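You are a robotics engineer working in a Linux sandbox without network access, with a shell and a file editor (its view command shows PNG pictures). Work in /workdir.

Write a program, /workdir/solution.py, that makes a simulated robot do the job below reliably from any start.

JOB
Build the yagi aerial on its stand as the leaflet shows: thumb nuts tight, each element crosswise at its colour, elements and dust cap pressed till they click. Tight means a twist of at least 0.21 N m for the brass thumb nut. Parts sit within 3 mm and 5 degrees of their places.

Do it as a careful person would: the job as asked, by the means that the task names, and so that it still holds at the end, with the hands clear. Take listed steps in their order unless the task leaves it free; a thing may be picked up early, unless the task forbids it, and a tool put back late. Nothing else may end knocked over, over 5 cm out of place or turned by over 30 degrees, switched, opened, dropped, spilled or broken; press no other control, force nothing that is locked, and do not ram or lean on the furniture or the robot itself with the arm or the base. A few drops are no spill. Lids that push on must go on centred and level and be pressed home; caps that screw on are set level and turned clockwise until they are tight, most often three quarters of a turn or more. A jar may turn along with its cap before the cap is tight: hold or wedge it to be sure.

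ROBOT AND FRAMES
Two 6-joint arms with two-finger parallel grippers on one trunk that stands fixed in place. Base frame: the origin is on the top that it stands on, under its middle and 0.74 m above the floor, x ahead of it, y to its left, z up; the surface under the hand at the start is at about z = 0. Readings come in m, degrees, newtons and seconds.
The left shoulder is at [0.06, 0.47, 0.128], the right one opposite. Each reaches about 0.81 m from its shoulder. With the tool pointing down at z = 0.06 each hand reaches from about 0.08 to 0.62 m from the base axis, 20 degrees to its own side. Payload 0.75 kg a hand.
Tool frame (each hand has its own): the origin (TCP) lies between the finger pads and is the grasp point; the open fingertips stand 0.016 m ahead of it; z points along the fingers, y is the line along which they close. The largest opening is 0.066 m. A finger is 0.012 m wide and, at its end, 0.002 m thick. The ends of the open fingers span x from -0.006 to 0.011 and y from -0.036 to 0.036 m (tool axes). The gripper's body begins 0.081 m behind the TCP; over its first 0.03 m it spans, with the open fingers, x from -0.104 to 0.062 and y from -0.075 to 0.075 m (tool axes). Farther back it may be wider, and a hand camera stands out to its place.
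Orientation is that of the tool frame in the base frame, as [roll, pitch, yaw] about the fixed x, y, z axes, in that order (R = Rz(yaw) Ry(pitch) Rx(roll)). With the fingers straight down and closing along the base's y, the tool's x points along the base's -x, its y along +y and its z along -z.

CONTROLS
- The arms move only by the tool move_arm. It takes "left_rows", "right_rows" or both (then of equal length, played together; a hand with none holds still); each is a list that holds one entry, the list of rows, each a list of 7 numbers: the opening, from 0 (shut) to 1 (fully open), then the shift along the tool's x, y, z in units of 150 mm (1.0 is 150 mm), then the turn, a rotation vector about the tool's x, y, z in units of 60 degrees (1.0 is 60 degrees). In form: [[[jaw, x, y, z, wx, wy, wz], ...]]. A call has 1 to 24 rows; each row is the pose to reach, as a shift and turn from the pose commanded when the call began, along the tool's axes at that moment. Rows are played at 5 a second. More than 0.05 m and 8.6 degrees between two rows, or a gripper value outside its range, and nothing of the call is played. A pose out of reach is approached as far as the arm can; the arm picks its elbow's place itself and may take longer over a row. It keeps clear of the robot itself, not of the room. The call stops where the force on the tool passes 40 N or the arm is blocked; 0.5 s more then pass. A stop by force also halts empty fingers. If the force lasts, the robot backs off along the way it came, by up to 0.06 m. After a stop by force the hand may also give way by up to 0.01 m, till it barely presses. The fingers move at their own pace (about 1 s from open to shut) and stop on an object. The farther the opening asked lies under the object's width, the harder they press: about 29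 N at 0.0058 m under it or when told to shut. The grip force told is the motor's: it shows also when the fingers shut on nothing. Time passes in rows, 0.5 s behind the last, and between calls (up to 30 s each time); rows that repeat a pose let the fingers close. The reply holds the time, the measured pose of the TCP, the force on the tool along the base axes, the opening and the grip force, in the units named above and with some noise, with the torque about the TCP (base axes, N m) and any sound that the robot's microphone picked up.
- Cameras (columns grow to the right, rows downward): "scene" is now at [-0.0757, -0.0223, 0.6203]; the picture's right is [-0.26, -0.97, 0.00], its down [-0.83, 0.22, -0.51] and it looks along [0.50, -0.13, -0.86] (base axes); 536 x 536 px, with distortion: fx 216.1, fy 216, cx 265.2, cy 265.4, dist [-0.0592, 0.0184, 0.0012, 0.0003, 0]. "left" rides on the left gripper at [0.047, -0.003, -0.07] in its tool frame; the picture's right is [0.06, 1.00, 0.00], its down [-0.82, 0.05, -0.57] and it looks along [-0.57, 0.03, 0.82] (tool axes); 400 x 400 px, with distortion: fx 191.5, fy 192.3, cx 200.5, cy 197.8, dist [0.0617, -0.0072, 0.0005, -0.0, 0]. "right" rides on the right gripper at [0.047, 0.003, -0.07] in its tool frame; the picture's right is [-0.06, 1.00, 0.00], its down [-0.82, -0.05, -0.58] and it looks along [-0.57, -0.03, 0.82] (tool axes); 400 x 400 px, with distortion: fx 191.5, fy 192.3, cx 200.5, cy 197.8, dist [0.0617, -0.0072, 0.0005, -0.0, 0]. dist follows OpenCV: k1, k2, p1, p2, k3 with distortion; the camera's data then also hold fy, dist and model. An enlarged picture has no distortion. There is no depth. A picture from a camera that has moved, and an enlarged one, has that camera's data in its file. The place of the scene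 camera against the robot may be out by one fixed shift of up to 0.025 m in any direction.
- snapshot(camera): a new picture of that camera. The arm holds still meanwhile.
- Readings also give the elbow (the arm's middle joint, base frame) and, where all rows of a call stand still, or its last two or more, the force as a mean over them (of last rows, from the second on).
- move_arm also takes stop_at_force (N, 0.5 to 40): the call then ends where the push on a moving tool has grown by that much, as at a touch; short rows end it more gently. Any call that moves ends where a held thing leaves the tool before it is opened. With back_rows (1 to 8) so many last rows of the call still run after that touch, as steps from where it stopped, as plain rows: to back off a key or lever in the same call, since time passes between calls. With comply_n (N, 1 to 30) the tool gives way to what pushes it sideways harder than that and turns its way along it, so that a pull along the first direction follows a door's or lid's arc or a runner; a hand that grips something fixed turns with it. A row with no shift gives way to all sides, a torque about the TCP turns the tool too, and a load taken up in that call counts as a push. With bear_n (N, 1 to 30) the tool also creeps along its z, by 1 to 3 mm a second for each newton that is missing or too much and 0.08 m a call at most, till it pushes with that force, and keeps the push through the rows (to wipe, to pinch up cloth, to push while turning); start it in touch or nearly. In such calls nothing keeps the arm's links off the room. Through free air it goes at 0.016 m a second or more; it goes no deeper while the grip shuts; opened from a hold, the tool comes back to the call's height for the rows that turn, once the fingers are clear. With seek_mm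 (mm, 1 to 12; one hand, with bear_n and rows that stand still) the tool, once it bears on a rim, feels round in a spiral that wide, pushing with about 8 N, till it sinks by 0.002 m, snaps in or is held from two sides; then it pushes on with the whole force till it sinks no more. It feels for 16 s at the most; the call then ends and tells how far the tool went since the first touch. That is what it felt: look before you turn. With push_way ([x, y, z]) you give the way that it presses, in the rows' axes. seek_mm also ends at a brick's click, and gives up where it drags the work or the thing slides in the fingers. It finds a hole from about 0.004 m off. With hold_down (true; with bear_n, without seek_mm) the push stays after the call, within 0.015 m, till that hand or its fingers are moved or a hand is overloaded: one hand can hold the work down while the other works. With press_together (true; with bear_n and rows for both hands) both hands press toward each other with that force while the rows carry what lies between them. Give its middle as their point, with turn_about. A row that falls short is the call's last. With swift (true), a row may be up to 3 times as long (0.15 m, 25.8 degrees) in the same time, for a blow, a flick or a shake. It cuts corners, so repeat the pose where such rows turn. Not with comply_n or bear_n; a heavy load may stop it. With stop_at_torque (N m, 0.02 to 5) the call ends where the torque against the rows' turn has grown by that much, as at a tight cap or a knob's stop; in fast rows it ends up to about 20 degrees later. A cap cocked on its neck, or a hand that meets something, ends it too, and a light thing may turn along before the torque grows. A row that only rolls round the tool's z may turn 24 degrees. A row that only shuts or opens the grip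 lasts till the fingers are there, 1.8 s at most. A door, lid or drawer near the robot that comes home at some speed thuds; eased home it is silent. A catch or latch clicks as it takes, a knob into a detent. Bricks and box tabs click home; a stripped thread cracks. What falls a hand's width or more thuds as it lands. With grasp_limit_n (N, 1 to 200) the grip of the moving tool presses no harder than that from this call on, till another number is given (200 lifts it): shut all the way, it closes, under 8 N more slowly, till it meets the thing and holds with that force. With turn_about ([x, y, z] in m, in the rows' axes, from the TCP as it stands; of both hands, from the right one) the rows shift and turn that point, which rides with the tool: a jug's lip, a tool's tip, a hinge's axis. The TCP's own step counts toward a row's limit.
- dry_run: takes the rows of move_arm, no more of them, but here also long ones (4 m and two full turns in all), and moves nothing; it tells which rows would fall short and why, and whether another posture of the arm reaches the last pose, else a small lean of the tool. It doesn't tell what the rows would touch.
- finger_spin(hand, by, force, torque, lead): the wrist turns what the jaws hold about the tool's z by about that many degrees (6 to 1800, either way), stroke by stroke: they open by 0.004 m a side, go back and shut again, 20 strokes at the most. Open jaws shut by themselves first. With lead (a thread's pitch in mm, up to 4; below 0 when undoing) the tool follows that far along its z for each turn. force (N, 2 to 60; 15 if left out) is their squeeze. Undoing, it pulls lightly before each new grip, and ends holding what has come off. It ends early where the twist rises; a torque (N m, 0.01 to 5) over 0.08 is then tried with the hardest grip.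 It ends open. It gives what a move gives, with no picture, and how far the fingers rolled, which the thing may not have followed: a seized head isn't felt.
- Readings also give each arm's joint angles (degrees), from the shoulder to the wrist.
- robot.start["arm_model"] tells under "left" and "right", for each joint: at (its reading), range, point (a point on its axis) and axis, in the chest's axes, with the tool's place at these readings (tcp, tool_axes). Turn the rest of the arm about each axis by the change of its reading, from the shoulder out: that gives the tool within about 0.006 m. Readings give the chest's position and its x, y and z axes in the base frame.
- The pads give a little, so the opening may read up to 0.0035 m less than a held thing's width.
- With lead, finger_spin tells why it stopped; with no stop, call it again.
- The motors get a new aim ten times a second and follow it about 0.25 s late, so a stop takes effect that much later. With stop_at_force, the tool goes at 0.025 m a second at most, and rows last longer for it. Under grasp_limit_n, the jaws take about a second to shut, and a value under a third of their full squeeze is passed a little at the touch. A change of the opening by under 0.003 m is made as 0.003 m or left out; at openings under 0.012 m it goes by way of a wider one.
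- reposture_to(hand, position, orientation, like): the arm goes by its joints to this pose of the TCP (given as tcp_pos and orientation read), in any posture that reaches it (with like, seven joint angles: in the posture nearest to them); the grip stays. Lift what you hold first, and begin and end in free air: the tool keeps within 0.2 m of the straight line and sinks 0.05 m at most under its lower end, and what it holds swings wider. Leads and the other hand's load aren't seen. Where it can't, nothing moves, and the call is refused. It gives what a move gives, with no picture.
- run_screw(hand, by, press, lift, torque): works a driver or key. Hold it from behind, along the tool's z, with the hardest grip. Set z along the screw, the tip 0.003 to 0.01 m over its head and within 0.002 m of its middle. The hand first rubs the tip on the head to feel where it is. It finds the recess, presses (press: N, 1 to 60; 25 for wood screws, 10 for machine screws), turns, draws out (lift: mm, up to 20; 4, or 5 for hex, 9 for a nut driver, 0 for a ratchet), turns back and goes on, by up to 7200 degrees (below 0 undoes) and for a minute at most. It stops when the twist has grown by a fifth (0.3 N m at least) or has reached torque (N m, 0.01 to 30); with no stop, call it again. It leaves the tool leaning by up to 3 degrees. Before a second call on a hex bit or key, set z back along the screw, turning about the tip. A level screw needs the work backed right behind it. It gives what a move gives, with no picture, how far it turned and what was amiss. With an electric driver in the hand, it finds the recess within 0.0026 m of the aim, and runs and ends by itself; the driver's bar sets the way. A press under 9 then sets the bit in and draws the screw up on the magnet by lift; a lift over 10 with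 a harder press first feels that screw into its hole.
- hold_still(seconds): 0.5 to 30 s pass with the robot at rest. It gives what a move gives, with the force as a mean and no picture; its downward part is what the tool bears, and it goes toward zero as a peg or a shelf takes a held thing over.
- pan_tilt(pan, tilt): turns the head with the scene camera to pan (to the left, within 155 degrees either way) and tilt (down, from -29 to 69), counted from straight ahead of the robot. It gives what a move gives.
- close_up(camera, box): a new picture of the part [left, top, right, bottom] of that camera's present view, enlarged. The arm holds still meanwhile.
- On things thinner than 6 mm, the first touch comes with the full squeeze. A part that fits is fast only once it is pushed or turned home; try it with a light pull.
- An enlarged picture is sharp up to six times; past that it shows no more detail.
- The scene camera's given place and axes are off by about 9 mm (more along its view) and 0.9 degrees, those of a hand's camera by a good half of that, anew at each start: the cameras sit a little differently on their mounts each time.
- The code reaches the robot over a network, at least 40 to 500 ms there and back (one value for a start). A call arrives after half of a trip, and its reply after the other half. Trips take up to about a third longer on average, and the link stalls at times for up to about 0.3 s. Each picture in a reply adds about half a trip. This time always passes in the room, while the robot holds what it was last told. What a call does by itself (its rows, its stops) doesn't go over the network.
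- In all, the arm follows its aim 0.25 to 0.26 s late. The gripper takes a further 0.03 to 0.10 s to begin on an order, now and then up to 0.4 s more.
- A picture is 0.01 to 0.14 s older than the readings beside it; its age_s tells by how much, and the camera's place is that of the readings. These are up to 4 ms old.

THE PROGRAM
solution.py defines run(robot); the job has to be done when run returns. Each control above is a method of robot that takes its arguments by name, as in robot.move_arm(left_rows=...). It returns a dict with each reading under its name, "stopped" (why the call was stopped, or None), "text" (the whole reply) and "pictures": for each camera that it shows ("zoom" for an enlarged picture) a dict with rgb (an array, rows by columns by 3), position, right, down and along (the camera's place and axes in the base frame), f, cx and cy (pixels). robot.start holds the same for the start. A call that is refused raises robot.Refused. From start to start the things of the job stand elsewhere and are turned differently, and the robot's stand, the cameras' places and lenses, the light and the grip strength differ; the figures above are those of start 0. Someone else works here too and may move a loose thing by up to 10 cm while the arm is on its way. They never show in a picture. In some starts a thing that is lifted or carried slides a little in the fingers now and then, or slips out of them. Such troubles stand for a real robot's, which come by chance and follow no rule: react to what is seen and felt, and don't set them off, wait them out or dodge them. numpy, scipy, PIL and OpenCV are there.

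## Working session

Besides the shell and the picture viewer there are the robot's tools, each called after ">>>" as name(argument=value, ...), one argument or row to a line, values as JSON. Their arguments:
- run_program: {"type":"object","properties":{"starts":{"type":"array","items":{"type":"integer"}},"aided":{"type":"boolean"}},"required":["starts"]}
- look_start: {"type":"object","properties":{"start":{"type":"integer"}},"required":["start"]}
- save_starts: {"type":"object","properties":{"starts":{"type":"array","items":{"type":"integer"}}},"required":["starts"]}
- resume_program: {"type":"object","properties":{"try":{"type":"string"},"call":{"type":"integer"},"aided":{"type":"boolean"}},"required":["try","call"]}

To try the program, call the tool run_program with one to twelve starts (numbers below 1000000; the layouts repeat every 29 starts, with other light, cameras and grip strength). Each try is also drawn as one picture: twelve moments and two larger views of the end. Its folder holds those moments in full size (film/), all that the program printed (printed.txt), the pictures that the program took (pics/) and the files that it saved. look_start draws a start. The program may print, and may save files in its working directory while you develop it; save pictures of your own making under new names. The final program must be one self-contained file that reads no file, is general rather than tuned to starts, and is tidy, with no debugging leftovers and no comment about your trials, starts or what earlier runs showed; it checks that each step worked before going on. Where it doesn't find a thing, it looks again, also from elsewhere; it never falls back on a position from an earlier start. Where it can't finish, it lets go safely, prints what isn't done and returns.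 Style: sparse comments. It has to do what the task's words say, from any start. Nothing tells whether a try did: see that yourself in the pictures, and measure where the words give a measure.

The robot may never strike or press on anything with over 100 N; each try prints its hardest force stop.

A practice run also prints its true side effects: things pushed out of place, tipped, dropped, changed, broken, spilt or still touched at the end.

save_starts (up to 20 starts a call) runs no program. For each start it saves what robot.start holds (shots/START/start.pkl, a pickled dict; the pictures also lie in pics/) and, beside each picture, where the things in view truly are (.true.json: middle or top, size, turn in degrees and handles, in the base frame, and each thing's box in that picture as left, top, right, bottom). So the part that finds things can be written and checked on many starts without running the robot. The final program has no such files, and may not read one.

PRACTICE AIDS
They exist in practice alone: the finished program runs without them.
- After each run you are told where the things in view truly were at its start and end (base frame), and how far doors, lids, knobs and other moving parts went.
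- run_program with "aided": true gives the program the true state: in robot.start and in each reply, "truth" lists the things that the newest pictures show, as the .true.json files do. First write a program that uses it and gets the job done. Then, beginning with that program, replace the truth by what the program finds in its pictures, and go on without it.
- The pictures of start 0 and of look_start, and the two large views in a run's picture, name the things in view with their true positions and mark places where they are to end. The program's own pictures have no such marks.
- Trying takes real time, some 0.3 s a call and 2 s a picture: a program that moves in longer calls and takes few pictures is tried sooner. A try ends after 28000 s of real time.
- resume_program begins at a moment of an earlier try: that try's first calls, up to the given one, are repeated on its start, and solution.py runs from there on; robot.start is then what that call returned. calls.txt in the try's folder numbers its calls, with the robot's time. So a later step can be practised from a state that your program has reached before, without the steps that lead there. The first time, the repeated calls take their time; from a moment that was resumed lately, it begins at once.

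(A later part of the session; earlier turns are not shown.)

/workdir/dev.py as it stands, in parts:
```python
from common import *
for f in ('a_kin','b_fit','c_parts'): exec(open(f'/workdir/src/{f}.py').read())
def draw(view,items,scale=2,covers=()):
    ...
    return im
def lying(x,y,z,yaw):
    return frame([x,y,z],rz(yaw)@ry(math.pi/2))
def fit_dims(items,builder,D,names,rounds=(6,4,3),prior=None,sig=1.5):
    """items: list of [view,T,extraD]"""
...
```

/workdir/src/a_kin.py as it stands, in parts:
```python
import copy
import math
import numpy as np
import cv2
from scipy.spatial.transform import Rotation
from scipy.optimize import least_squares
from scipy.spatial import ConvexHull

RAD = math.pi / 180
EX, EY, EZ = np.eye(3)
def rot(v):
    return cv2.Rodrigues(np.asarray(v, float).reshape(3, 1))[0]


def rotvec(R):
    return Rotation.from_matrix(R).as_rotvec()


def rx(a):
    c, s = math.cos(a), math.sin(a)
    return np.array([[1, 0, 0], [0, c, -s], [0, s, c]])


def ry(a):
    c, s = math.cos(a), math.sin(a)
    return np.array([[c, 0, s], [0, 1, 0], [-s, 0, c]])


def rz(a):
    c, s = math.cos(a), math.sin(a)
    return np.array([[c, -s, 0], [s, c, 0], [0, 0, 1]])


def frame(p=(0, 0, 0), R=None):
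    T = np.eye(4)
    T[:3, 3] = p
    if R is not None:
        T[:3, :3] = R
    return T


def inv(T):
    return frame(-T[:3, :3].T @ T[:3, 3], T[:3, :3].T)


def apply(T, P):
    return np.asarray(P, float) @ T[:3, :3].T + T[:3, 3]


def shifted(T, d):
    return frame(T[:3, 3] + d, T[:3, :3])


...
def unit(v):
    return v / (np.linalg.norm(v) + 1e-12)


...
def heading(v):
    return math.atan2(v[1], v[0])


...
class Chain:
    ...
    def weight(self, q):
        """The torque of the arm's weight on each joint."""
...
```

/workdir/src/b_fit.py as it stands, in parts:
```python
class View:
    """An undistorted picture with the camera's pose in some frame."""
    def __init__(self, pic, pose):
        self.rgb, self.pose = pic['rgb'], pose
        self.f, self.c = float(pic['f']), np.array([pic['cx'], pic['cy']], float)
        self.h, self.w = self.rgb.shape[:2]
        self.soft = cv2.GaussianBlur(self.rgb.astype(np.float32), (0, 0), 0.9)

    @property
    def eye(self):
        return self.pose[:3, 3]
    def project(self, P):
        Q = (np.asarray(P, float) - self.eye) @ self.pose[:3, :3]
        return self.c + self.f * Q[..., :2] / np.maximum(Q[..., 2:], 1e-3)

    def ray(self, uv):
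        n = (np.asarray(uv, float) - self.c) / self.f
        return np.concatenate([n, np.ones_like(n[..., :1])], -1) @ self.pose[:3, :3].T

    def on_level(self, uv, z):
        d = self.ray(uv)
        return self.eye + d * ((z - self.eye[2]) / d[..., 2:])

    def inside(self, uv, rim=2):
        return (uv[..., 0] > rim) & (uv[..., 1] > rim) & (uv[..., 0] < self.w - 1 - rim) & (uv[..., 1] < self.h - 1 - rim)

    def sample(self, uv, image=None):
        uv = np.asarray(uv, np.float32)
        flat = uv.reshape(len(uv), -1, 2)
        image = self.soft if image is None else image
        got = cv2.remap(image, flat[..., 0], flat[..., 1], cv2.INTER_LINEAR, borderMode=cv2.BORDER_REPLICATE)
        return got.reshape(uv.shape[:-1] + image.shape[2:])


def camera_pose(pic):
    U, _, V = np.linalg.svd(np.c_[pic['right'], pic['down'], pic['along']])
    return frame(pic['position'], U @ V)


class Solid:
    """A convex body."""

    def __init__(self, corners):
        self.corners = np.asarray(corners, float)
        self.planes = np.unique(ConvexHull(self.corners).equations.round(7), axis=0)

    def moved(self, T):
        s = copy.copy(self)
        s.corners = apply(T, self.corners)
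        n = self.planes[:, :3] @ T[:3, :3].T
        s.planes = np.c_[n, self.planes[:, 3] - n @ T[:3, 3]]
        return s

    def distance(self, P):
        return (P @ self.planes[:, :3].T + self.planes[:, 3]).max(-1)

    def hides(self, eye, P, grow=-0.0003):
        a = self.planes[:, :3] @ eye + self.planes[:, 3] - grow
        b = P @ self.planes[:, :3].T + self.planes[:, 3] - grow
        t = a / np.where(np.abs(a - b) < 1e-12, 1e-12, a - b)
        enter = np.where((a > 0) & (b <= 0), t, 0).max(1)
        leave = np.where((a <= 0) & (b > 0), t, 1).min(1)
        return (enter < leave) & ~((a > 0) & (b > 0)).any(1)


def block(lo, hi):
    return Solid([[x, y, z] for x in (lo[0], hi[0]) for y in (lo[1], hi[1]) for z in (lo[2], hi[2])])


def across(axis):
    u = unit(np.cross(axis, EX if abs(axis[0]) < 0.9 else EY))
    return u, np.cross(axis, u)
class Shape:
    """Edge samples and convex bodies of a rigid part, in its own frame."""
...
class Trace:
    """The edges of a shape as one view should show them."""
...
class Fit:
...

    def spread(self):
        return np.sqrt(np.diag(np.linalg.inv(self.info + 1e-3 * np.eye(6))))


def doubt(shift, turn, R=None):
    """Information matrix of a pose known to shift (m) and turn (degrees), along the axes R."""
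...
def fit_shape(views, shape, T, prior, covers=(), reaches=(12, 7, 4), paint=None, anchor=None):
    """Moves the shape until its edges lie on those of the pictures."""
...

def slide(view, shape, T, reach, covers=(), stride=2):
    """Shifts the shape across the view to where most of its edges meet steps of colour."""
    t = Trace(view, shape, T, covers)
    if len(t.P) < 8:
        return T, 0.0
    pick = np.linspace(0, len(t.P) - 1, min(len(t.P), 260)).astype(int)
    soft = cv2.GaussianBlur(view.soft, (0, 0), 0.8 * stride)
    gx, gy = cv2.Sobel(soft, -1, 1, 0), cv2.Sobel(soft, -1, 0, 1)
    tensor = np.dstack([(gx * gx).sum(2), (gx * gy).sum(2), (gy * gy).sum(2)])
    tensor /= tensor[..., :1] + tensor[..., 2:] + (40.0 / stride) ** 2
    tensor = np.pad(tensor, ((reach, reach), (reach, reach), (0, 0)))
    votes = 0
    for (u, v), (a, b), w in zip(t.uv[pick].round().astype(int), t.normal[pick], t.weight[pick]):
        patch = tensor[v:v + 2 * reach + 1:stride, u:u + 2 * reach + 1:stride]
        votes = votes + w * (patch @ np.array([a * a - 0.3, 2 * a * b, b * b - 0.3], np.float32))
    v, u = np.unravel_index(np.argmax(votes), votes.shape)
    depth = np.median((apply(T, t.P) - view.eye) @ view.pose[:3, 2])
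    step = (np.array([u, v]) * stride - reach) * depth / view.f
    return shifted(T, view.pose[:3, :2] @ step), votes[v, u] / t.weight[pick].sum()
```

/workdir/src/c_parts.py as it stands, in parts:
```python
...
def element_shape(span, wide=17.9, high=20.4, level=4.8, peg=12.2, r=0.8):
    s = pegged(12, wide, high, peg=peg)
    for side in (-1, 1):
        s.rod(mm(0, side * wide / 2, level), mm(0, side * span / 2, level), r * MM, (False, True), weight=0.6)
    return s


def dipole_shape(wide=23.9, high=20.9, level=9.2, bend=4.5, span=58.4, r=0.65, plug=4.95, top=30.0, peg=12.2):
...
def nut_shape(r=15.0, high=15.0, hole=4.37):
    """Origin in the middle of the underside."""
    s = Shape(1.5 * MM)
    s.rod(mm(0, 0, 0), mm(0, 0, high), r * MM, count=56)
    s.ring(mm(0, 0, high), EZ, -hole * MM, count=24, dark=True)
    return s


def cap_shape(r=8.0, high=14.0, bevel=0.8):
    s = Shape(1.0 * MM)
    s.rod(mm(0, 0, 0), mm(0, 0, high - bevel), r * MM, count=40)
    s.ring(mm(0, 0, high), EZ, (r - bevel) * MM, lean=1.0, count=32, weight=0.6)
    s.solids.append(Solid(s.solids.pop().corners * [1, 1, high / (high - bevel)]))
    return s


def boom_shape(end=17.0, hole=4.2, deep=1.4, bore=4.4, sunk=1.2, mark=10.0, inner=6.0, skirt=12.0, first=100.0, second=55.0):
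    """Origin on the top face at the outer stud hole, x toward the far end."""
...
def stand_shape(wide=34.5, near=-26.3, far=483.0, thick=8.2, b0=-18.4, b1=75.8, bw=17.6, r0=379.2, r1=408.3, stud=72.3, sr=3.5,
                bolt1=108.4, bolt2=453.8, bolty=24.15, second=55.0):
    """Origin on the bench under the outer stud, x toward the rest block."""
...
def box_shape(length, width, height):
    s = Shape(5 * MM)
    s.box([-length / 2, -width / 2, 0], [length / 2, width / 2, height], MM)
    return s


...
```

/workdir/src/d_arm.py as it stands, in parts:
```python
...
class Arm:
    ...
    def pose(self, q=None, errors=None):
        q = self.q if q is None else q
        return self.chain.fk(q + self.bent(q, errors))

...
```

View /workdir/v/a.png

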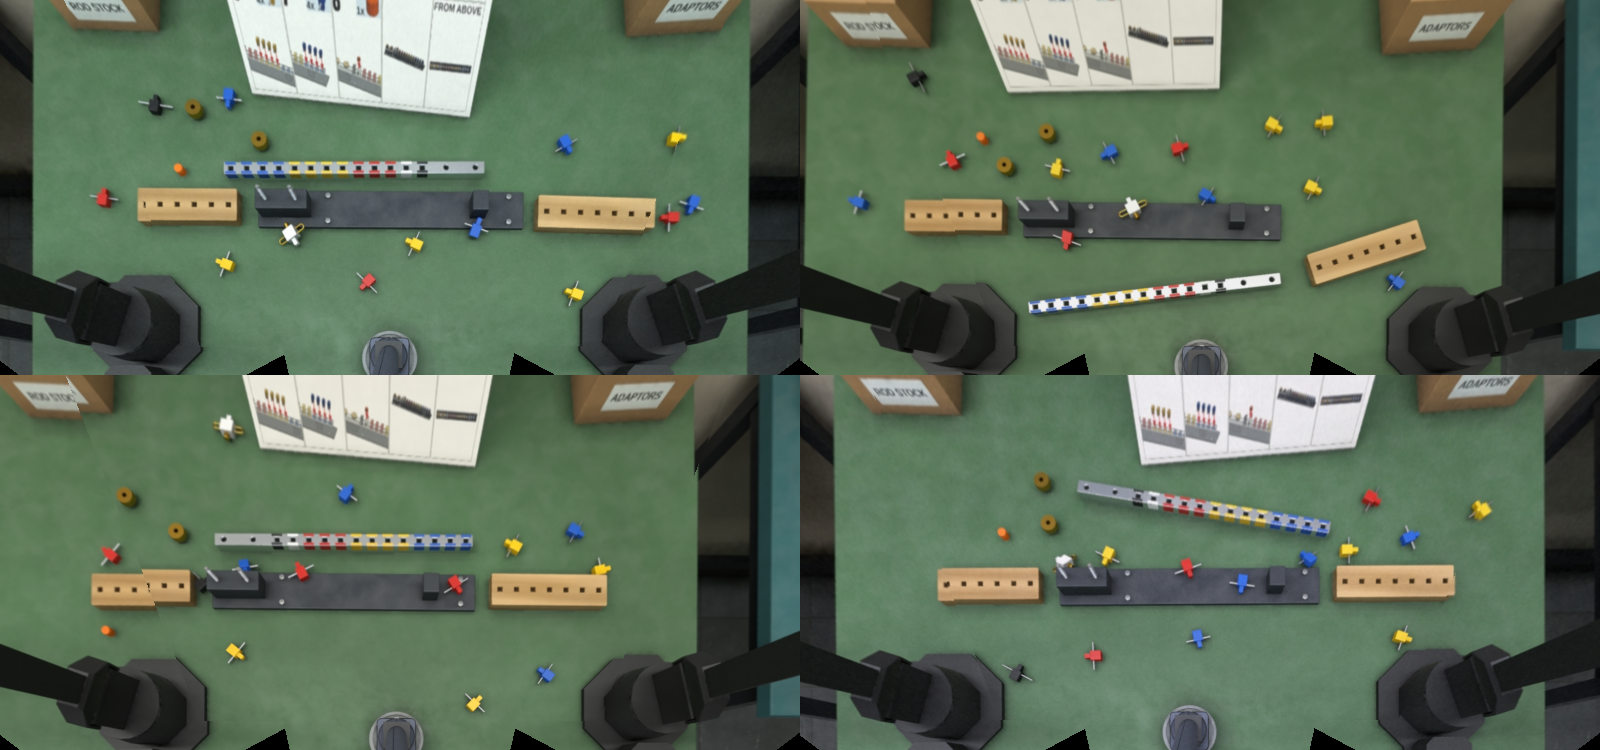

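```bash
cd /workdir; python3 - <<'E'
p='/workdir/src/b_fit.py'; s=open(p).read()
s=s.replace('''(0, 0), 0.9)

''','''(0, 0), 0.9)
        self.tensors = {}

''',1)
s=s.replace('''        return got.reshape(uv.shape[:-1] + image.shape[2:])

''','''        return got.reshape(uv.shape[:-1] + image.shape[2:])

    def tensor(self, stride):
        if stride not in self.tensors:
            soft = cv2.GaussianBlur(self.soft, (0, 0), 0.8 * stride)
            gx, gy = cv2.Sobel(soft, -1, 1, 0), cv2.Sobel(soft, -1, 0, 1)
            t = np.dstack([(gx * gx).sum(2), (gx * gy).sum(2), (gy * gy).sum(2)])
            self.tensors[stride] = np.pad(t / (t[..., :1] + t[..., 2:] + (40.0 / stride) ** 2), ((150, 150), (150, 150), (0, 0)))
        return self.tensors[stride]

    def pixels(self, length, P):
        return length * self.f / max((P - self.eye) @ self.pose[:3, 2], 0.02)

    def shadow(self, solids, grow=0):
        """The pixels that these solids cover."""
        mask = np.zeros((self.h, self.w), np.uint8)
        for solid in solids:
            depth = (solid.corners - self.eye) @ self.pose[:3, 2] - 0.005
            front, back, a, b = solid.corners[depth > 0], solid.corners[depth <= 0], depth[depth > 0], depth[depth <= 0]
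            cuts = front[:, None] + (back[None] - front[:, None]) * (a[:, None] / (a[:, None] - b[None]))[..., None]
            if len(front):
                uv = self.project(np.vstack([front, cuts.reshape(-1, 3)]))
                cv2.fillConvexPoly(mask, cv2.convexHull(np.clip(uv, -30000, 30000).round().astype(np.int32)), 1)
        return cv2.dilate(mask, np.ones((2 * grow + 1,) * 2)) > 0

    @functools.cached_property
    def paint(self):
        """A mask for each colour on the bench."""
        hue, sat, value = cv2.split(cv2.cvtColor(self.soft / 255, cv2.COLOR_RGB2HSV))
        mat = (hue > 85) & (hue < 165) & (sat > 0.14) & (sat < 0.5) & (value > 0.15)
        value = value / (np.median(value[mat]) if mat.mean() > 0.05 else 0.45)
        least = self.soft.min(2)
        ridge = cv2.morphologyEx(least, cv2.MORPH_TOPHAT, np.ones((7, 7))) / (least + 30)
        masks = dict(mat=mat, red=((hue < 11) | (hue > 340)) & (sat > 0.45) & (value > 0.4),
                     orange=(hue >= 11) & (hue < 29) & (sat > 0.53) & (value > 0.5),
                     yellow=(hue > 36) & (hue < 66) & (sat > 0.52) & (value > 0.3),
                     blue=(hue > 205) & (hue < 240) & (sat > 0.45) & (value > 0.5),
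                     wood=(hue > 22) & (hue < 44) & (sat > 0.25) & (sat < 0.6) & (value > 0.5),
                     white=(sat < 0.2) & (value > 1.25), dark=(sat < 0.33) & (value < 0.95) & ~mat,
                     black=(sat < 0.33) & (value < 0.72) & ~mat, wire=np.clip(ridge * 5 - 0.25, 0, 1) * (sat < 0.3))
        masks['yellow'] = masks['yellow'] | (hue > 42) & (hue < 66) & (sat > 0.25) & (value > 1.6)
        return {name: mask.astype(np.float32) for name, mask in masks.items()}

''',1)
a=s.index("def slide(")
s=s[:a]+'''def slide(view, shape, T, reach, covers=(), stride=2):
    """Shifts the shape across the view to where most of its edges meet steps of colour."""
    t = Trace(view, shape, T, covers)
    if len(t.P) < 8:
        return T, 0.0
    pick = np.linspace(0, len(t.P) - 1, min(len(t.P), 200)).astype(int)
    reach = int(min(max(reach, stride), 148)) // stride * stride
    tensor, votes = view.tensor(stride), 0
    for (u, v), (a, b), w in zip(t.uv[pick].round().astype(int) + 150 - reach, t.normal[pick], t.weight[pick]):
        patch = tensor[v:v + 2 * reach + 1:stride, u:u + 2 * reach + 1:stride]
        votes = votes + patch @ np.array([w * (a * a - 0.3), 2 * w * a * b, w * (b * b - 0.3)], np.float32)
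    v, u = np.unravel_index(np.argmax(votes), votes.shape)
    depth = np.median((apply(T, t.P) - view.eye) @ view.pose[:3, 2])
    step = (np.array([u, v]) * stride - reach) * depth / view.f
    return shifted(T, view.pose[:3, :2] @ step), votes[v, u] / t.weight[pick].sum()


def best_fit(view, shape, guesses, reach, prior, covers=(), keep=3, reaches=(10, 6, 4), paint=None):
    """Slides each guess by up to reach (px) and fits the most promising ones."""
    slid = sorted((slide(view, shape, T, reach, covers, 3 if reach > 40 else 2 if reach > 9 else 1) for T in guesses), key=lambda s: -s[1])
    return max((fit_shape([view], shape, T, prior, covers, reaches, paint) for T, _ in slid[:keep]), key=lambda fit: fit.score)


def prism(centre, radius, low, high, sides=12):
    angles = (np.arange(sides) + 0.5) * 2 * math.pi / sides
    return Solid([[centre[0] + radius * math.cos(a), centre[1] + radius * math.sin(a), z] for a in angles for z in (low, high)])
'''
s=s.replace('''
    def spread(self):
        return np.sqrt(np.diag(np.linalg.inv(self.info + 1e-3 * np.eye(6))))
''','')
open(p,'w').write(s)
p='/workdir/src/a_kin.py'; s=open(p).read()
s=s.replace("import copy\nimport math\n","import copy\nimport functools\nimport itertools\nimport math\n").replace("from scipy.optimize import least_squares\n","")
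open(p,'w').write(s)
E
cat > src/e_see.py <<'E'


SHAPES = dict(black=element_shape(66), white=dipole_shape(), red=element_shape(54), yellow=element_shape(51),
              blue=element_shape(48), nut=nut_shape(), cap=cap_shape(), boom=boom_shape(), stand=stand_shape())
COLOUR = dict(nut='yellow', cap='orange')
STOCK = dict(black=1, white=1, red=3, yellow=4, blue=4, nut=2, cap=1)
BENCH = (0.0, 0.66, 0.75)


def lying(p, yaw):
    """An element on its flat side, the head toward yaw, the middle of its body at p."""
    return frame(p, rz(yaw) @ ry(math.pi / 2)) @ frame(mm(0, 0, -10))


class Plan:
    """Masks of several views, laid on one level and seen from above."""

    def __init__(self, views, names, level, centre, size, step, hidden=()):
        self.centre, self.step, self.half, self.level = np.array(centre), step, round(size / step / 2), level
        n = (np.arange(2 * self.half + 1) - self.half) * step
        P = np.dstack([*np.meshgrid(centre[0] + n, centre[1] + n), np.full((len(n),) * 2, level)])
        self.layers = np.zeros(P.shape[:2] + (len(names),), np.float32)
        free = (P[..., 0] > BENCH[0]) & (P[..., 0] < BENCH[1] + 0.1) & (abs(P[..., 1]) < BENCH[2])
        for view in views:
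            uv = view.project(P)
            fresh = free & view.inside(uv)
            masks = np.dstack([view.paint[name] for name in names]) * ~view.shadow(hidden, 2)[..., None]
            self.layers[fresh] = view.sample(uv, masks).reshape(self.layers.shape)[fresh]
            free &= ~fresh

    def sweep(self, score, angles, count=1, apart=0.03):
        """The flat poses at which score(band) peaks; band gives a layer's mean over a rectangle (mm) of that pose."""
        found, size = [], self.layers.shape[:2]
        for angle in angles:
            turned = cv2.warpAffine(self.layers, cv2.getRotationMatrix2D((self.half, self.half), angle, 1), size).reshape(self.layers.shape)

            def band(layer, x0, x1, y0, y1):
                box = [max(1, round(v * MM / self.step)) | 1 for v in (x1 - x0, y1 - y0)]
                shift = [-round(v * MM / self.step / 2) for v in (y0 + y1, x0 + x1)]
                return np.roll(cv2.blur(np.ascontiguousarray(turned[..., layer]), box), shift, (0, 1))
            scores = score(band)
            for _ in range(count):
                _, value, _, at = cv2.minMaxLoc(scores)
                cv2.circle(scores, at, round(apart / self.step), -9, -1)
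                R = rz(angle * RAD)
                found.append((value, frame([*(self.centre + R[:2, :2] @ (np.array(at) - self.half) * self.step), self.level], R)))
        kept = []
        for value, T in sorted(found, key=lambda f: -f[0]):
            if all(np.linalg.norm(T[:2, 3] - U[:2, 3]) > apart for _, U in kept):
                kept.append((value, T))
        return kept[:count]

    def patches(self, layer, least):
        """The outlines of the layer's patches of at least this area."""
        mask = cv2.morphologyEx((self.layers[..., layer] > 0.5).astype(np.uint8), cv2.MORPH_OPEN, np.ones((3, 3)))
        outlines = cv2.findContours(mask, cv2.RETR_EXTERNAL, cv2.CHAIN_APPROX_NONE)[0]
        return [((c[:, 0] - self.half) * self.step + self.centre).astype(np.float32)
                for c in outlines if cv2.contourArea(c) * self.step ** 2 > least]


def fit_long(views, shape, guesses, prior, reach=14):
    """Fits a long part that may reach over several views."""
    middle = np.mean(shape.solids[0].corners, 0)
    view = min(views, key=lambda v: np.linalg.norm(v.project(apply(guesses[0], middle)) - v.w / 2))
    fit = best_fit(view, shape, guesses, reach, prior, reaches=(8, 5, 3))
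    return fit_shape(views, shape, fit.T, prior, reaches=(5, 3))


def find_stand(views, hidden):
    plan = Plan(views, ['dark'], 0.008, (0.3, 0), 1.5, 0.003, hidden)
    value, T = plan.sweep(lambda band: band(0, -255, 255, -33, 33) - 0.4 * (band(0, -255, 255, 45, 60) + band(0, -255, 255, -60, -45)),
                          np.arange(0, 180, 1.5))[0]
    if value < 0.4:
        return None
    eye = views[0].eye
    guesses = [frame(eye + (T[:3, 3] - eye) * (1 + rise / eye[2]), T[:3, :3] @ rz(turn)) @ frame(mm(-228, 0, -8))
               for turn in (0, math.pi) for rise in np.arange(-0.045, 0.046, 0.009)]
    fit = fit_long(views, SHAPES['stand'], guesses, doubt(0.03, (0.8, 0.8, 3)), 20)
    return fit.T if fit.score > 0.35 else None


def marks_match(views, T):
    """How well the coloured marks of a boom at T, and the bare metal beside them, show in the views."""
    spots = np.array([[x, y, 0] for x in np.r_[SOCKETS, 0.49] for y in (-0.0085, 0.0085)])
    hits = []
    for view in views:
        uv = view.project(apply(T, spots))
        for colour in ('red', 'yellow', 'blue'):
            wanted = np.repeat([kind == colour for kind in ORDER + [None]], 2)
            hits.append((view.sample(uv, view.paint[colour]) * np.where(wanted, 1, -1))[view.inside(uv)].sum())
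    return sum(hits)


def find_boom(views, hidden):
    plan = Plan(views, ['red', 'yellow', 'blue'], 0.02, (0.3, 0), 1.5, 0.003, hidden)

    def score(band):
        runs = [band(0, -80, 0, -12, 12), band(1, 10, 120, -12, 12), band(2, 130, 240, -12, 12)]
        return sum(runs) + 2 * np.minimum.reduce(runs)
    value, T = plan.sweep(score, np.arange(0, 360, 2))[0]
    if value < 0.5:
        return None
    fits = [fit_long(views, SHAPES['boom'], [T @ frame(mm(x, 0, 0), rz(a * RAD)) @ frame(mm(-230, 0, 0)) for a in (-1.5, 0, 1.5)],
                     doubt((0.02, 0.02, 0.004), (1, 1, 3)), 10) for x in (-20, 0, 20)]
    return max(fits, key=lambda fit: fit.score + 0.02 * marks_match(views, fit.T)).T


def find_furniture(views, hidden):
    """The leaflet, the cartons and the wooden blocks, as (shape, pose)."""
    found = []
    plan = Plan(views, ['white'], 0.0, (0.3, 0), 1.5, 0.003, hidden)
    for outline in plan.patches(0, 0.012):
        hull = cv2.approxPolyDP(cv2.convexHull(outline), 0.008, True)[:, 0].astype(float)
        sides = [pair for pair in zip(hull, np.roll(hull, 1, 0)) if np.linalg.norm(pair[0] - pair[1]) > 0.2]
        a, b = sorted(min(sides or [hull[:2]], key=lambda pair: pair[0][0] + pair[1][0]), key=lambda p: p[1])
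        shape, half = Shape(0), max(np.linalg.norm(b - a), 0.42) / 2 + 0.004
        shape.solids = [Solid([[x, y, z] for x, z in ((-0.004, 0), (0.2, 0), (0.08, 0.27), (0.11, 0.27)) for y in (-half, half)])]
        found.append((shape, frame([*(a + b) / 2, 0], rz(heading(b - a) - math.pi / 2))))
    plan = Plan(views, ['wood'], 0.015, (0.3, 0), 1.5, 0.002, hidden)
    for outline in plan.patches(0, 0.004):
        centre, size, angle = cv2.minAreaRect(outline)
        T = frame([*centre, 0], rz((angle + (90 if size[0] < size[1] else 0)) * RAD))
        if outline[:, 0].max() > BENCH[1] + 0.08:
            shape = Shape(0)
            shape.solids = [block([outline[:, 0].min() + 0.005, outline[:, 1].min(), 0], [0.9, outline[:, 1].max(), 0.11])]
            found.append((shape, np.eye(4)))
        else:
            shapes = [box_shape(length, 0.06, 0.02) for length in (0.192, 0.224)]
            fit, shape = max(((fit_long(views, s, [T], doubt((0.01, 0.01, 0.003), (1, 1, 3))), s) for s in shapes), key=lambda f: f[0].score)
            found.append((shape, frame([*fit.T[:2, 3], 0], rz(heading(fit.T[:, 0])))))
    return found


def blobs(view, hidden):
    """Patches of the parts' colours that are about a part's size, as (colour, place)."""
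    found, free = [], ~view.shadow(hidden, 2)
    for colour, least in (('white', 200), ('red', 70), ('yellow', 110), ('blue', 70), ('orange', 70)):
        mask = (view.paint[colour] * free).astype(np.uint8)
        thin = view.pixels(0.009 if colour == 'white' else 0.004, view.on_level((view.w / 2, view.h / 2), 0))
        mask = cv2.morphologyEx(mask, cv2.MORPH_OPEN, np.ones((int(np.clip(thin, 2, 25)),) * 2))
        count, labels, stats, centres = cv2.connectedComponentsWithStats(mask)
        for k in range(1, count):
            p = view.on_level(centres[k], 0.01)
            unit_area = view.pixels(MM, p) ** 2 / max(unit(p - view.eye) @ view.pose[:3, 2], 0.3)
            area = stats[k, 4] / unit_area
            if view.ray(centres[k])[2] < -0.2 and BENCH[0] < p[0] < BENCH[1] and abs(p[1]) < BENCH[2] and least < area < 2600:
                spots = np.argwhere(labels == k)[:, ::-1].astype(np.float32)
                pieces = 2 if area > (1300 if colour == 'yellow' else 900) else 1
                split = cv2.kmeans(spots, pieces, None, (cv2.TERM_CRITERIA_MAX_ITER, 10, 0), 2, cv2.KMEANS_PP_CENTERS)[2]
                found += [(colour, view.on_level(uv, 0.01)) for uv in split]
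    return found


def dark_spots(views, centre, size, hidden):
    """Places that look like a dark body between two bright rods."""
    plan = Plan(views, ['black', 'wire'], 0.008, centre, size, 0.0015, hidden)

    def score(band):
        body = band(0, -6, 6, -6, 6)
        rods = [np.minimum(band(1, -2, 2, a, a + 18) * 2.5, 1) for a in (13, -31)]
        return body * (1.2 + 0.5 * (rods[0] + rods[1]) + 0.5 * np.minimum(*rods)) - band(0, -27, 27, -27, 27)
    return [T[:3, 3] for value, T in plan.sweep(score, np.arange(0, 180, 10), 4) if value > 0.8]


def painted(view, kind, T, covers=()):
    """The share of a part's body that shows its colour."""
    P = apply(T, SHAPES[kind].solids[0].corners)
    P = np.vstack([P.mean(0) + (P - P.mean(0)) * k for k in (0.5, 0.75)])
    for solid in covers:
        P = P[~solid.hides(view.eye, P, 0.001)]
    uv = view.project(P)
    uv = uv[view.inside(uv)]
    return float(view.sample(uv, view.paint[COLOUR.get(kind, kind)]).mean()) if len(uv) else 0.0


def recognise(view, colour, place, covers, floor, slack=0.005):
    """The kind and the pose of the part that shows as a patch at place; floor(p) is the height of the ground there."""
    results = []
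    uv, reach = view.project(place), view.pixels(slack, place)
    scale = view.pixels(MM, place)
    reaches = tuple(int(np.clip(k * scale, low, 14)) for k, low in ((3.5, 4), (2, 3), (1.2, 3)))
    for kind in [kind for kind in STOCK if COLOUR.get(kind, kind) == colour]:
        shape, paint = SHAPES[kind], view.paint[colour]
        if kind in COLOUR:
            p = view.on_level(uv, floor(place) + 0.009) - 0.009 * EZ
            fit = best_fit(view, shape, [frame(p)], reach, doubt((0.01, 0.01, 0.003), 2), covers, 1, reaches, paint)
        else:
            p = view.on_level(uv, floor(place) + (0.008 if kind == 'white' else 0.006))
            prior = doubt((0.01, 0.01, 0.004), (9, 9, 20))
            guesses = [lying(p, a) @ frame(mm(0, 0, 2)) for a in np.arange(24) * 15 * RAD]
            fit = best_fit(view, shape, guesses, reach, prior, covers, 4, reaches, paint)
            if fit.score < 0.62 and scale > 1.5:
                middle = frame(mm(0, 0, 10))
                guesses = [fit.T @ middle @ frame(R=rx(turn) @ rot(np.array([0, a, b]) * RAD)) @ inv(middle)
                           for turn in (0, math.pi) for a in (-22, 0, 22) for b in (-22, 0, 22)]
                fit = max(fit, best_fit(view, shape, guesses, reach, prior, covers, 4, reaches, paint), key=lambda f: f.score)
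        fit.score *= 0.5 + 0.5 * min(1, painted(view, kind, fit.T, covers) / 0.7)
        results.append((kind, fit))
    return max(results, key=lambda r: r[1].score)
E
sed -i "s/for f in ('a_kin','b_fit','c_parts')/for f in sorted(os.path.basename(p)[:-3] for p in glob.glob('\/workdir\/src\/[a-m]_*.py'))/; s/^from common import \*/from common import *\nimport os,time/" dev.py
cat > t.py <<'E'
from dev import *
import sys
ims=[]
fixed=[prism((.06,.47),.11,0,.02,8),prism((.06,-.47),.11,0,.02,8),prism((0,0),.06,0,.02),prism((.06,.47),.08,0,.16),prism((.06,-.47),.08,0,.16)]
for s in (0,8,13,16,22,28):
    t0=time.time()
    o=[x for x in pickle.load(open(f'runs/012_start{s}/out.pkl','rb')) if x['name']=='scene']
    th=pickle.load(open(f'runs/012_start{s}/things.pkl','rb'))
    V=[View(x['z'],camera_pose(x['z'])) for x in o]
    S=find_stand(V[:4],fixed); t1=time.time()
    F=frame([*S[:2,3],0],rz(heading(S[:,0])))
    for v in V: v.pose=F@inv(S)@v.pose
    B=find_boom(V,fixed); t2=time.time()
    tb=[t for t in th.values() if 'boom' in t['name']][0]; d=np.array(tb['centre'])-apply(B,mm(228,0,-10))
    print(s,'stand',S[:3,3]*1e3,rotvec(S[:3,:3]@F[:3,:3].T)/RAD,heading(S[:,0])/RAD,'boom off',d*1e3,heading(B[:,0])/RAD,tb['yaw'])
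    d[2]=0
    for v in V: v.pose=shifted(v.pose,d)
    B=shifted(B,d);F=shifted(F,d)
    boom=[x.moved(B) for x in SHAPES['boom'].solids]
    fur=find_furniture(V,fixed+boom); t3=time.time()
    print('  fur',[(np.round(T[:2,3]*1e3),round(heading(T[:,0])/RAD),np.ptp(sh.solids[0].corners,axis=0).round(3).tolist()) for sh,T in fur])
    big=[x.moved(T) for sh,T in fur for x in sh.solids]; stand=[x.moved(F) for x in SHAPES['stand'].solids]
    tall=[x for x in big if x.corners[:,2].max()>.05]
    floor=lambda p: .0082 if stand[0].distance(np.array([p[0],p[1],.004]))<0 else 0
    C=[]
    for v in V:
        for c,p in blobs(v,fixed+boom+tall):
            C.append((np.abs(v.project(p)-268).max(),c,p,v))
    for p in dark_spots(V,(.3,0),1.5,fixed+boom+tall):
        v=min(V,key=lambda v:np.abs(v.project(p)-268).max()); C.append((0,'black',p,v))
    t4=time.time(); got=[]
    for _,c,p,v in sorted(C,key=lambda c:c[0]):
        if any(c==c2 and np.linalg.norm(p-p2)<.018 for c2,p2,_,_ in got): continue
        k,f=recognise(v,c,p,stand+big+boom,floor); got.append((c,p,k,f))
    out=[]
    for c,p,k,f in got:
        ctr=apply(f.T,mm(0,0,7 if k in COLOUR else 9 if k=='white' else 4))
        t=min(th.values(),key=lambda t:np.linalg.norm(ctr-t['centre'])); e=np.linalg.norm(ctr-t['centre'])
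        ok=({'nut':'brass','cap':'orange'}.get(k,k) in t['name']) and e<.02
        out.append(f"{k} {f.score:.2f} {e*1e3:.0f}" +('' if ok else f' BAD{np.round(ctr[:2],2)}'))
    print('  ',len(got),'; '.join(out)); print('   t',np.diff([t0,t1,t2,t3,t4,time.time()]))
E
python3 t.py
```

```text
0 stand [301.66 114.08  14.22] [ 0.22 -0.72 -0.  ] -89.92494079453971 boom off [-12.67  14.24   2.02] -88.99191863045628 -89.0
  fur [(array([ 545., -108.]), 1, [0.204, 0.428, 0.27]), (array([0., 0.]), 0, [0.693, 0.53, 0.11]), (array([289., 284.]), 90, [0.192, 0.06, 0.02]), (array([ 288., -494.]), 90, [0.224, 0.06, 0.02]), (array([0., 0.]), 0, [0.283, 0.22, 0.11])]Traceback (most recent call last):
  File "/workdir/t.py", line 34, in <module>
    k,f=recognise(v,c,p,stand+big+boom,floor); got.append((c,p,k,f))
        ~~~~~~~~~^^^^^^^^^^^^^^^^^^^^^^^^^^^^
  File "<string>", line 190, in recognise
TypeError: lying() missing 2 required positional arguments: 'z' and 'yaw'
```

```bash
cd /workdir; python3 - <<'E'
p='/workdir/dev.py'; s=open(p).read()
s=s.replace("def lying(x,y,z,yaw):\n    return frame([x,y,z],rz(yaw)@ry(math.pi/2))\n","")
open(p,'w').write(s)
p='/workdir/src/e_see.py'; s=open(p).read()
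s=s.replace('''    plan = Plan(views, ['wood'], 0.015, (0.3, 0), 1.5, 0.002, hidden)
''','''    plan = Plan(views, ['wood'], 0.015, (0.3, 0), 1.36, 0.002, hidden)
''')
open(p,'w').write(s)
E
python3 t.py
```

```text
0 stand [301.66 114.08  14.22] [ 0.22 -0.72 -0.  ] -89.92494079453971 boom off [-12.67  14.24   2.02] -88.99191863045628 -89.0
  fur [(array([ 545., -108.]), 1, [0.204, 0.428, 0.27]), (array([0., 0.]), 0, [0.317, 0.462, 0.11]), (array([289., 284.]), 90, [0.192, 0.06, 0.02]), (array([ 288., -494.]), 90, [0.224, 0.06, 0.02]), (array([0., 0.]), 0, [0.283, 0.152, 0.11])]
   26 black 0.81 5; black 0.44 74 BAD[0.31 0.05]; black 0.29 32 BAD[ 0.27 -0.35]; black 0.24 50 BAD[0.29 0.02]; yellow 0.80 4; nut 0.28 46 BAD[ 0.26 -0.53]; yellow 0.64 65 BAD[0.27 0.28]; red 0.78 2; yellow 0.81 1; blue 0.78 2; blue 0.80 2; nut 0.79 4; white 0.77 2; blue 0.79 5; yellow 0.77 4; nut 0.46 66 BAD[ 0.26 -0.43]; red 0.78 2; blue 0.77 3; red 0.82 4; nut 0.80 4; cap 0.87 5; nut 0.32 81 BAD[0.26 0.32]; yellow 0.27 77 BAD[0.27 0.22]; yellow 0.55 23 BAD[0.25 0.01]; nut 0.38 65 BAD[0.26 0.24]; yellow 0.49 22 BAD[0.23 0.06]
   t [0.52 0.94 0.36 0.68 2.61]
8 stand [288.89 246.71  17.71] [ 0.36 -1.01 -0.  ] -90.19985560750867 boom off [  2.11 -18.13   0.51] 90.32401499604354 91.0
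  fur [(array([495.,  57.]), -6, [0.204, 0.428, 0.27]), (array([0., 0.]), 0, [0.279, 0.24, 0.11]), (array([290., 383.]), 90, [0.192, 0.06, 0.02]), (array([ 280., -388.]), 89, [0.224, 0.06, 0.02]), (array([0., 0.]), 0, [0.281, 0.242, 0.11])]
   19 black 0.76 5; black 0.29 80 BAD[0.3  0.12]; black 0.36 40 BAD[ 0.26 -0.2 ]; black 0.30 65 BAD[ 0.29 -0.22]; white 0.74 7; yellow 0.79 3; blue 0.84 12; red 0.77 3; red 0.84 1; blue 0.76 3; nut 0.83 7; cap 0.87 5; red 0.82 4; yellow 0.79 1; blue 0.80 2; nut 0.81 4; yellow 0.75 4; blue 0.74 7; yellow 0.86 2
   t [0.54 0.97 0.34 0.61 2.02]
13 stand [279.2  323.64  -0.69] [-0.2  -0.59  0.  ] -90.84064022885691 boom off [13.56  3.41 -2.22] 96.62969161166863 97.0
  fur [(array([552., 176.]), 1, [0.204, 0.428, 0.27]), (array([0., 0.]), 0, [0.273, 0.154, 0.11]), (array([291., 482.]), 89, [0.192, 0.06, 0.02]), (array([ 223., -317.]), 109, [0.224, 0.06, 0.02]), (array([0., 0.]), 0, [0.289, 0.268, 0.11])]
   21 black 0.74 9; black 0.18 78 BAD[0.31 0.31]; black 0.16 119 BAD[ 0.28 -0.13]; black 0.27 72 BAD[0.3  0.22]; yellow 0.82 6; cap 0.87 71 BAD[0.45 0.43]; red 0.76 4; yellow 0.79 4; red 0.78 7; white 0.77 3; red 0.80 4; blue 0.81 3; nut 0.79 4; blue 0.79 6; blue 0.77 3; nut 0.76 5; yellow 0.82 8; yellow 0.80 8; yellow 0.28 128 BAD[0.27 0.44]; blue 0.79 3; nut 0.25 115 BAD[0.28 0.39]
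   t [0.52 0.89 0.35 0.66 2.09]
16 stand [279.41 336.93  13.06] [ 0.83 -0.66 -0.  ] -90.15003460757083 boom off [11.55 -8.55  0.43] -89.57924831236988 -90.0
  fur [(array([558.,  54.]), -4, [0.204, 0.429, 0.27]), (array([0., 0.]), 0, [0.277, 0.148, 0.11]), (array([284., 482.]), 90, [0.192, 0.06, 0.02]), (array([ 289., -296.]), 89, [0.224, 0.06, 0.02]), (array([0., 0.]), 0, [0.281, 0.272, 0.11])]
   21 black 0.35 32 BAD[0.31 0.31]; black 0.29 35 BAD[0.3  0.21]; black 0.40 15 BAD[ 0.28 -0.11]; black 0.35 21 BAD[0.31 0.28]; cap 0.87 108 BAD[0.21 0.56]; red 0.85 1; nut 0.79 13; yellow 0.83 1; nut 0.79 10; blue 0.79 8; blue 0.83 10; red 0.83 10; blue 0.77 2; red 0.73 1; yellow 0.64 10; yellow 0.44 42 BAD[0.27 0.39]; yellow 0.83 2; white 0.72 15; blue 0.77 9; yellow 0.83 2; blue 0.84 14
   t [0.51 0.84 0.32 0.65 2.11]
22 stand [270.85 324.19   6.17] [-0.33  0.02 -0.  ] -89.59113502498013 boom off [17.14  3.23  1.4 ] -80.49404010579761 -81.0
  fur [(array([514., 132.]), 0, [0.204, 0.428, 0.27]), (array([0., 0.]), 0, [0.283, 0.146, 0.11]), (array([289., 471.]), 90, [0.192, 0.06, 0.02]), (array([ 291., -295.]), 91, [0.224, 0.06, 0.02]), (array([0., 0.]), 0, [0.279, 0.272, 0.11])]
   20 black 0.29 35 BAD[0.32 0.32]; black 0.79 15; black 0.21 101 BAD[ 0.3  -0.13]; black 0.28 44 BAD[0.3  0.22]; white 0.78 2; nut 0.83 14; red 0.76 15; cap 0.87 13; yellow 0.81 13; nut 0.82 13; yellow 0.81 2; blue 0.81 14; blue 0.85 3; yellow 0.84 12; red 0.81 7; yellow 0.77 3; blue 0.82 11; red 0.86 2; yellow 0.28 76 BAD[0.27 0.39]; blue 0.77 6
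   t [0.51 0.9  0.31 0.66 2.01]
28 stand [290.28 250.02   4.99] [ 0.2  -0.93 -0.  ] -89.58637321329418 boom off [ -1.41 -22.48   0.3 ] -99.29858765240844 -100.0
  fur [(array([ 552., -117.]), 5, [0.204, 0.43, 0.27]), (array([0., 0.]), 0, [0.283, 0.246, 0.11]), (array([286., 388.]), 91, [0.192, 0.06, 0.02]), (array([ 292., -397.]), 90, [0.224, 0.06, 0.02]), (array([0., 0.]), 0, [0.275, 0.242, 0.11])]
   19 black 0.79 4; black 0.35 36 BAD[0.31 0.21]; black 0.35 65 BAD[0.3  0.12]; black 0.31 67 BAD[ 0.28 -0.22]; blue 0.79 5; yellow 0.74 1; yellow 0.82 9; blue 0.82 2; white 0.75 10; yellow 0.80 5; blue 0.77 9; cap 0.87 7; nut 0.79 3; red 0.79 5; yellow 0.76 11; blue 0.80 2; red 0.75 3; nut 0.82 7; red 0.79 2
   t [0.5  0.9  0.32 0.67 1.94]
```

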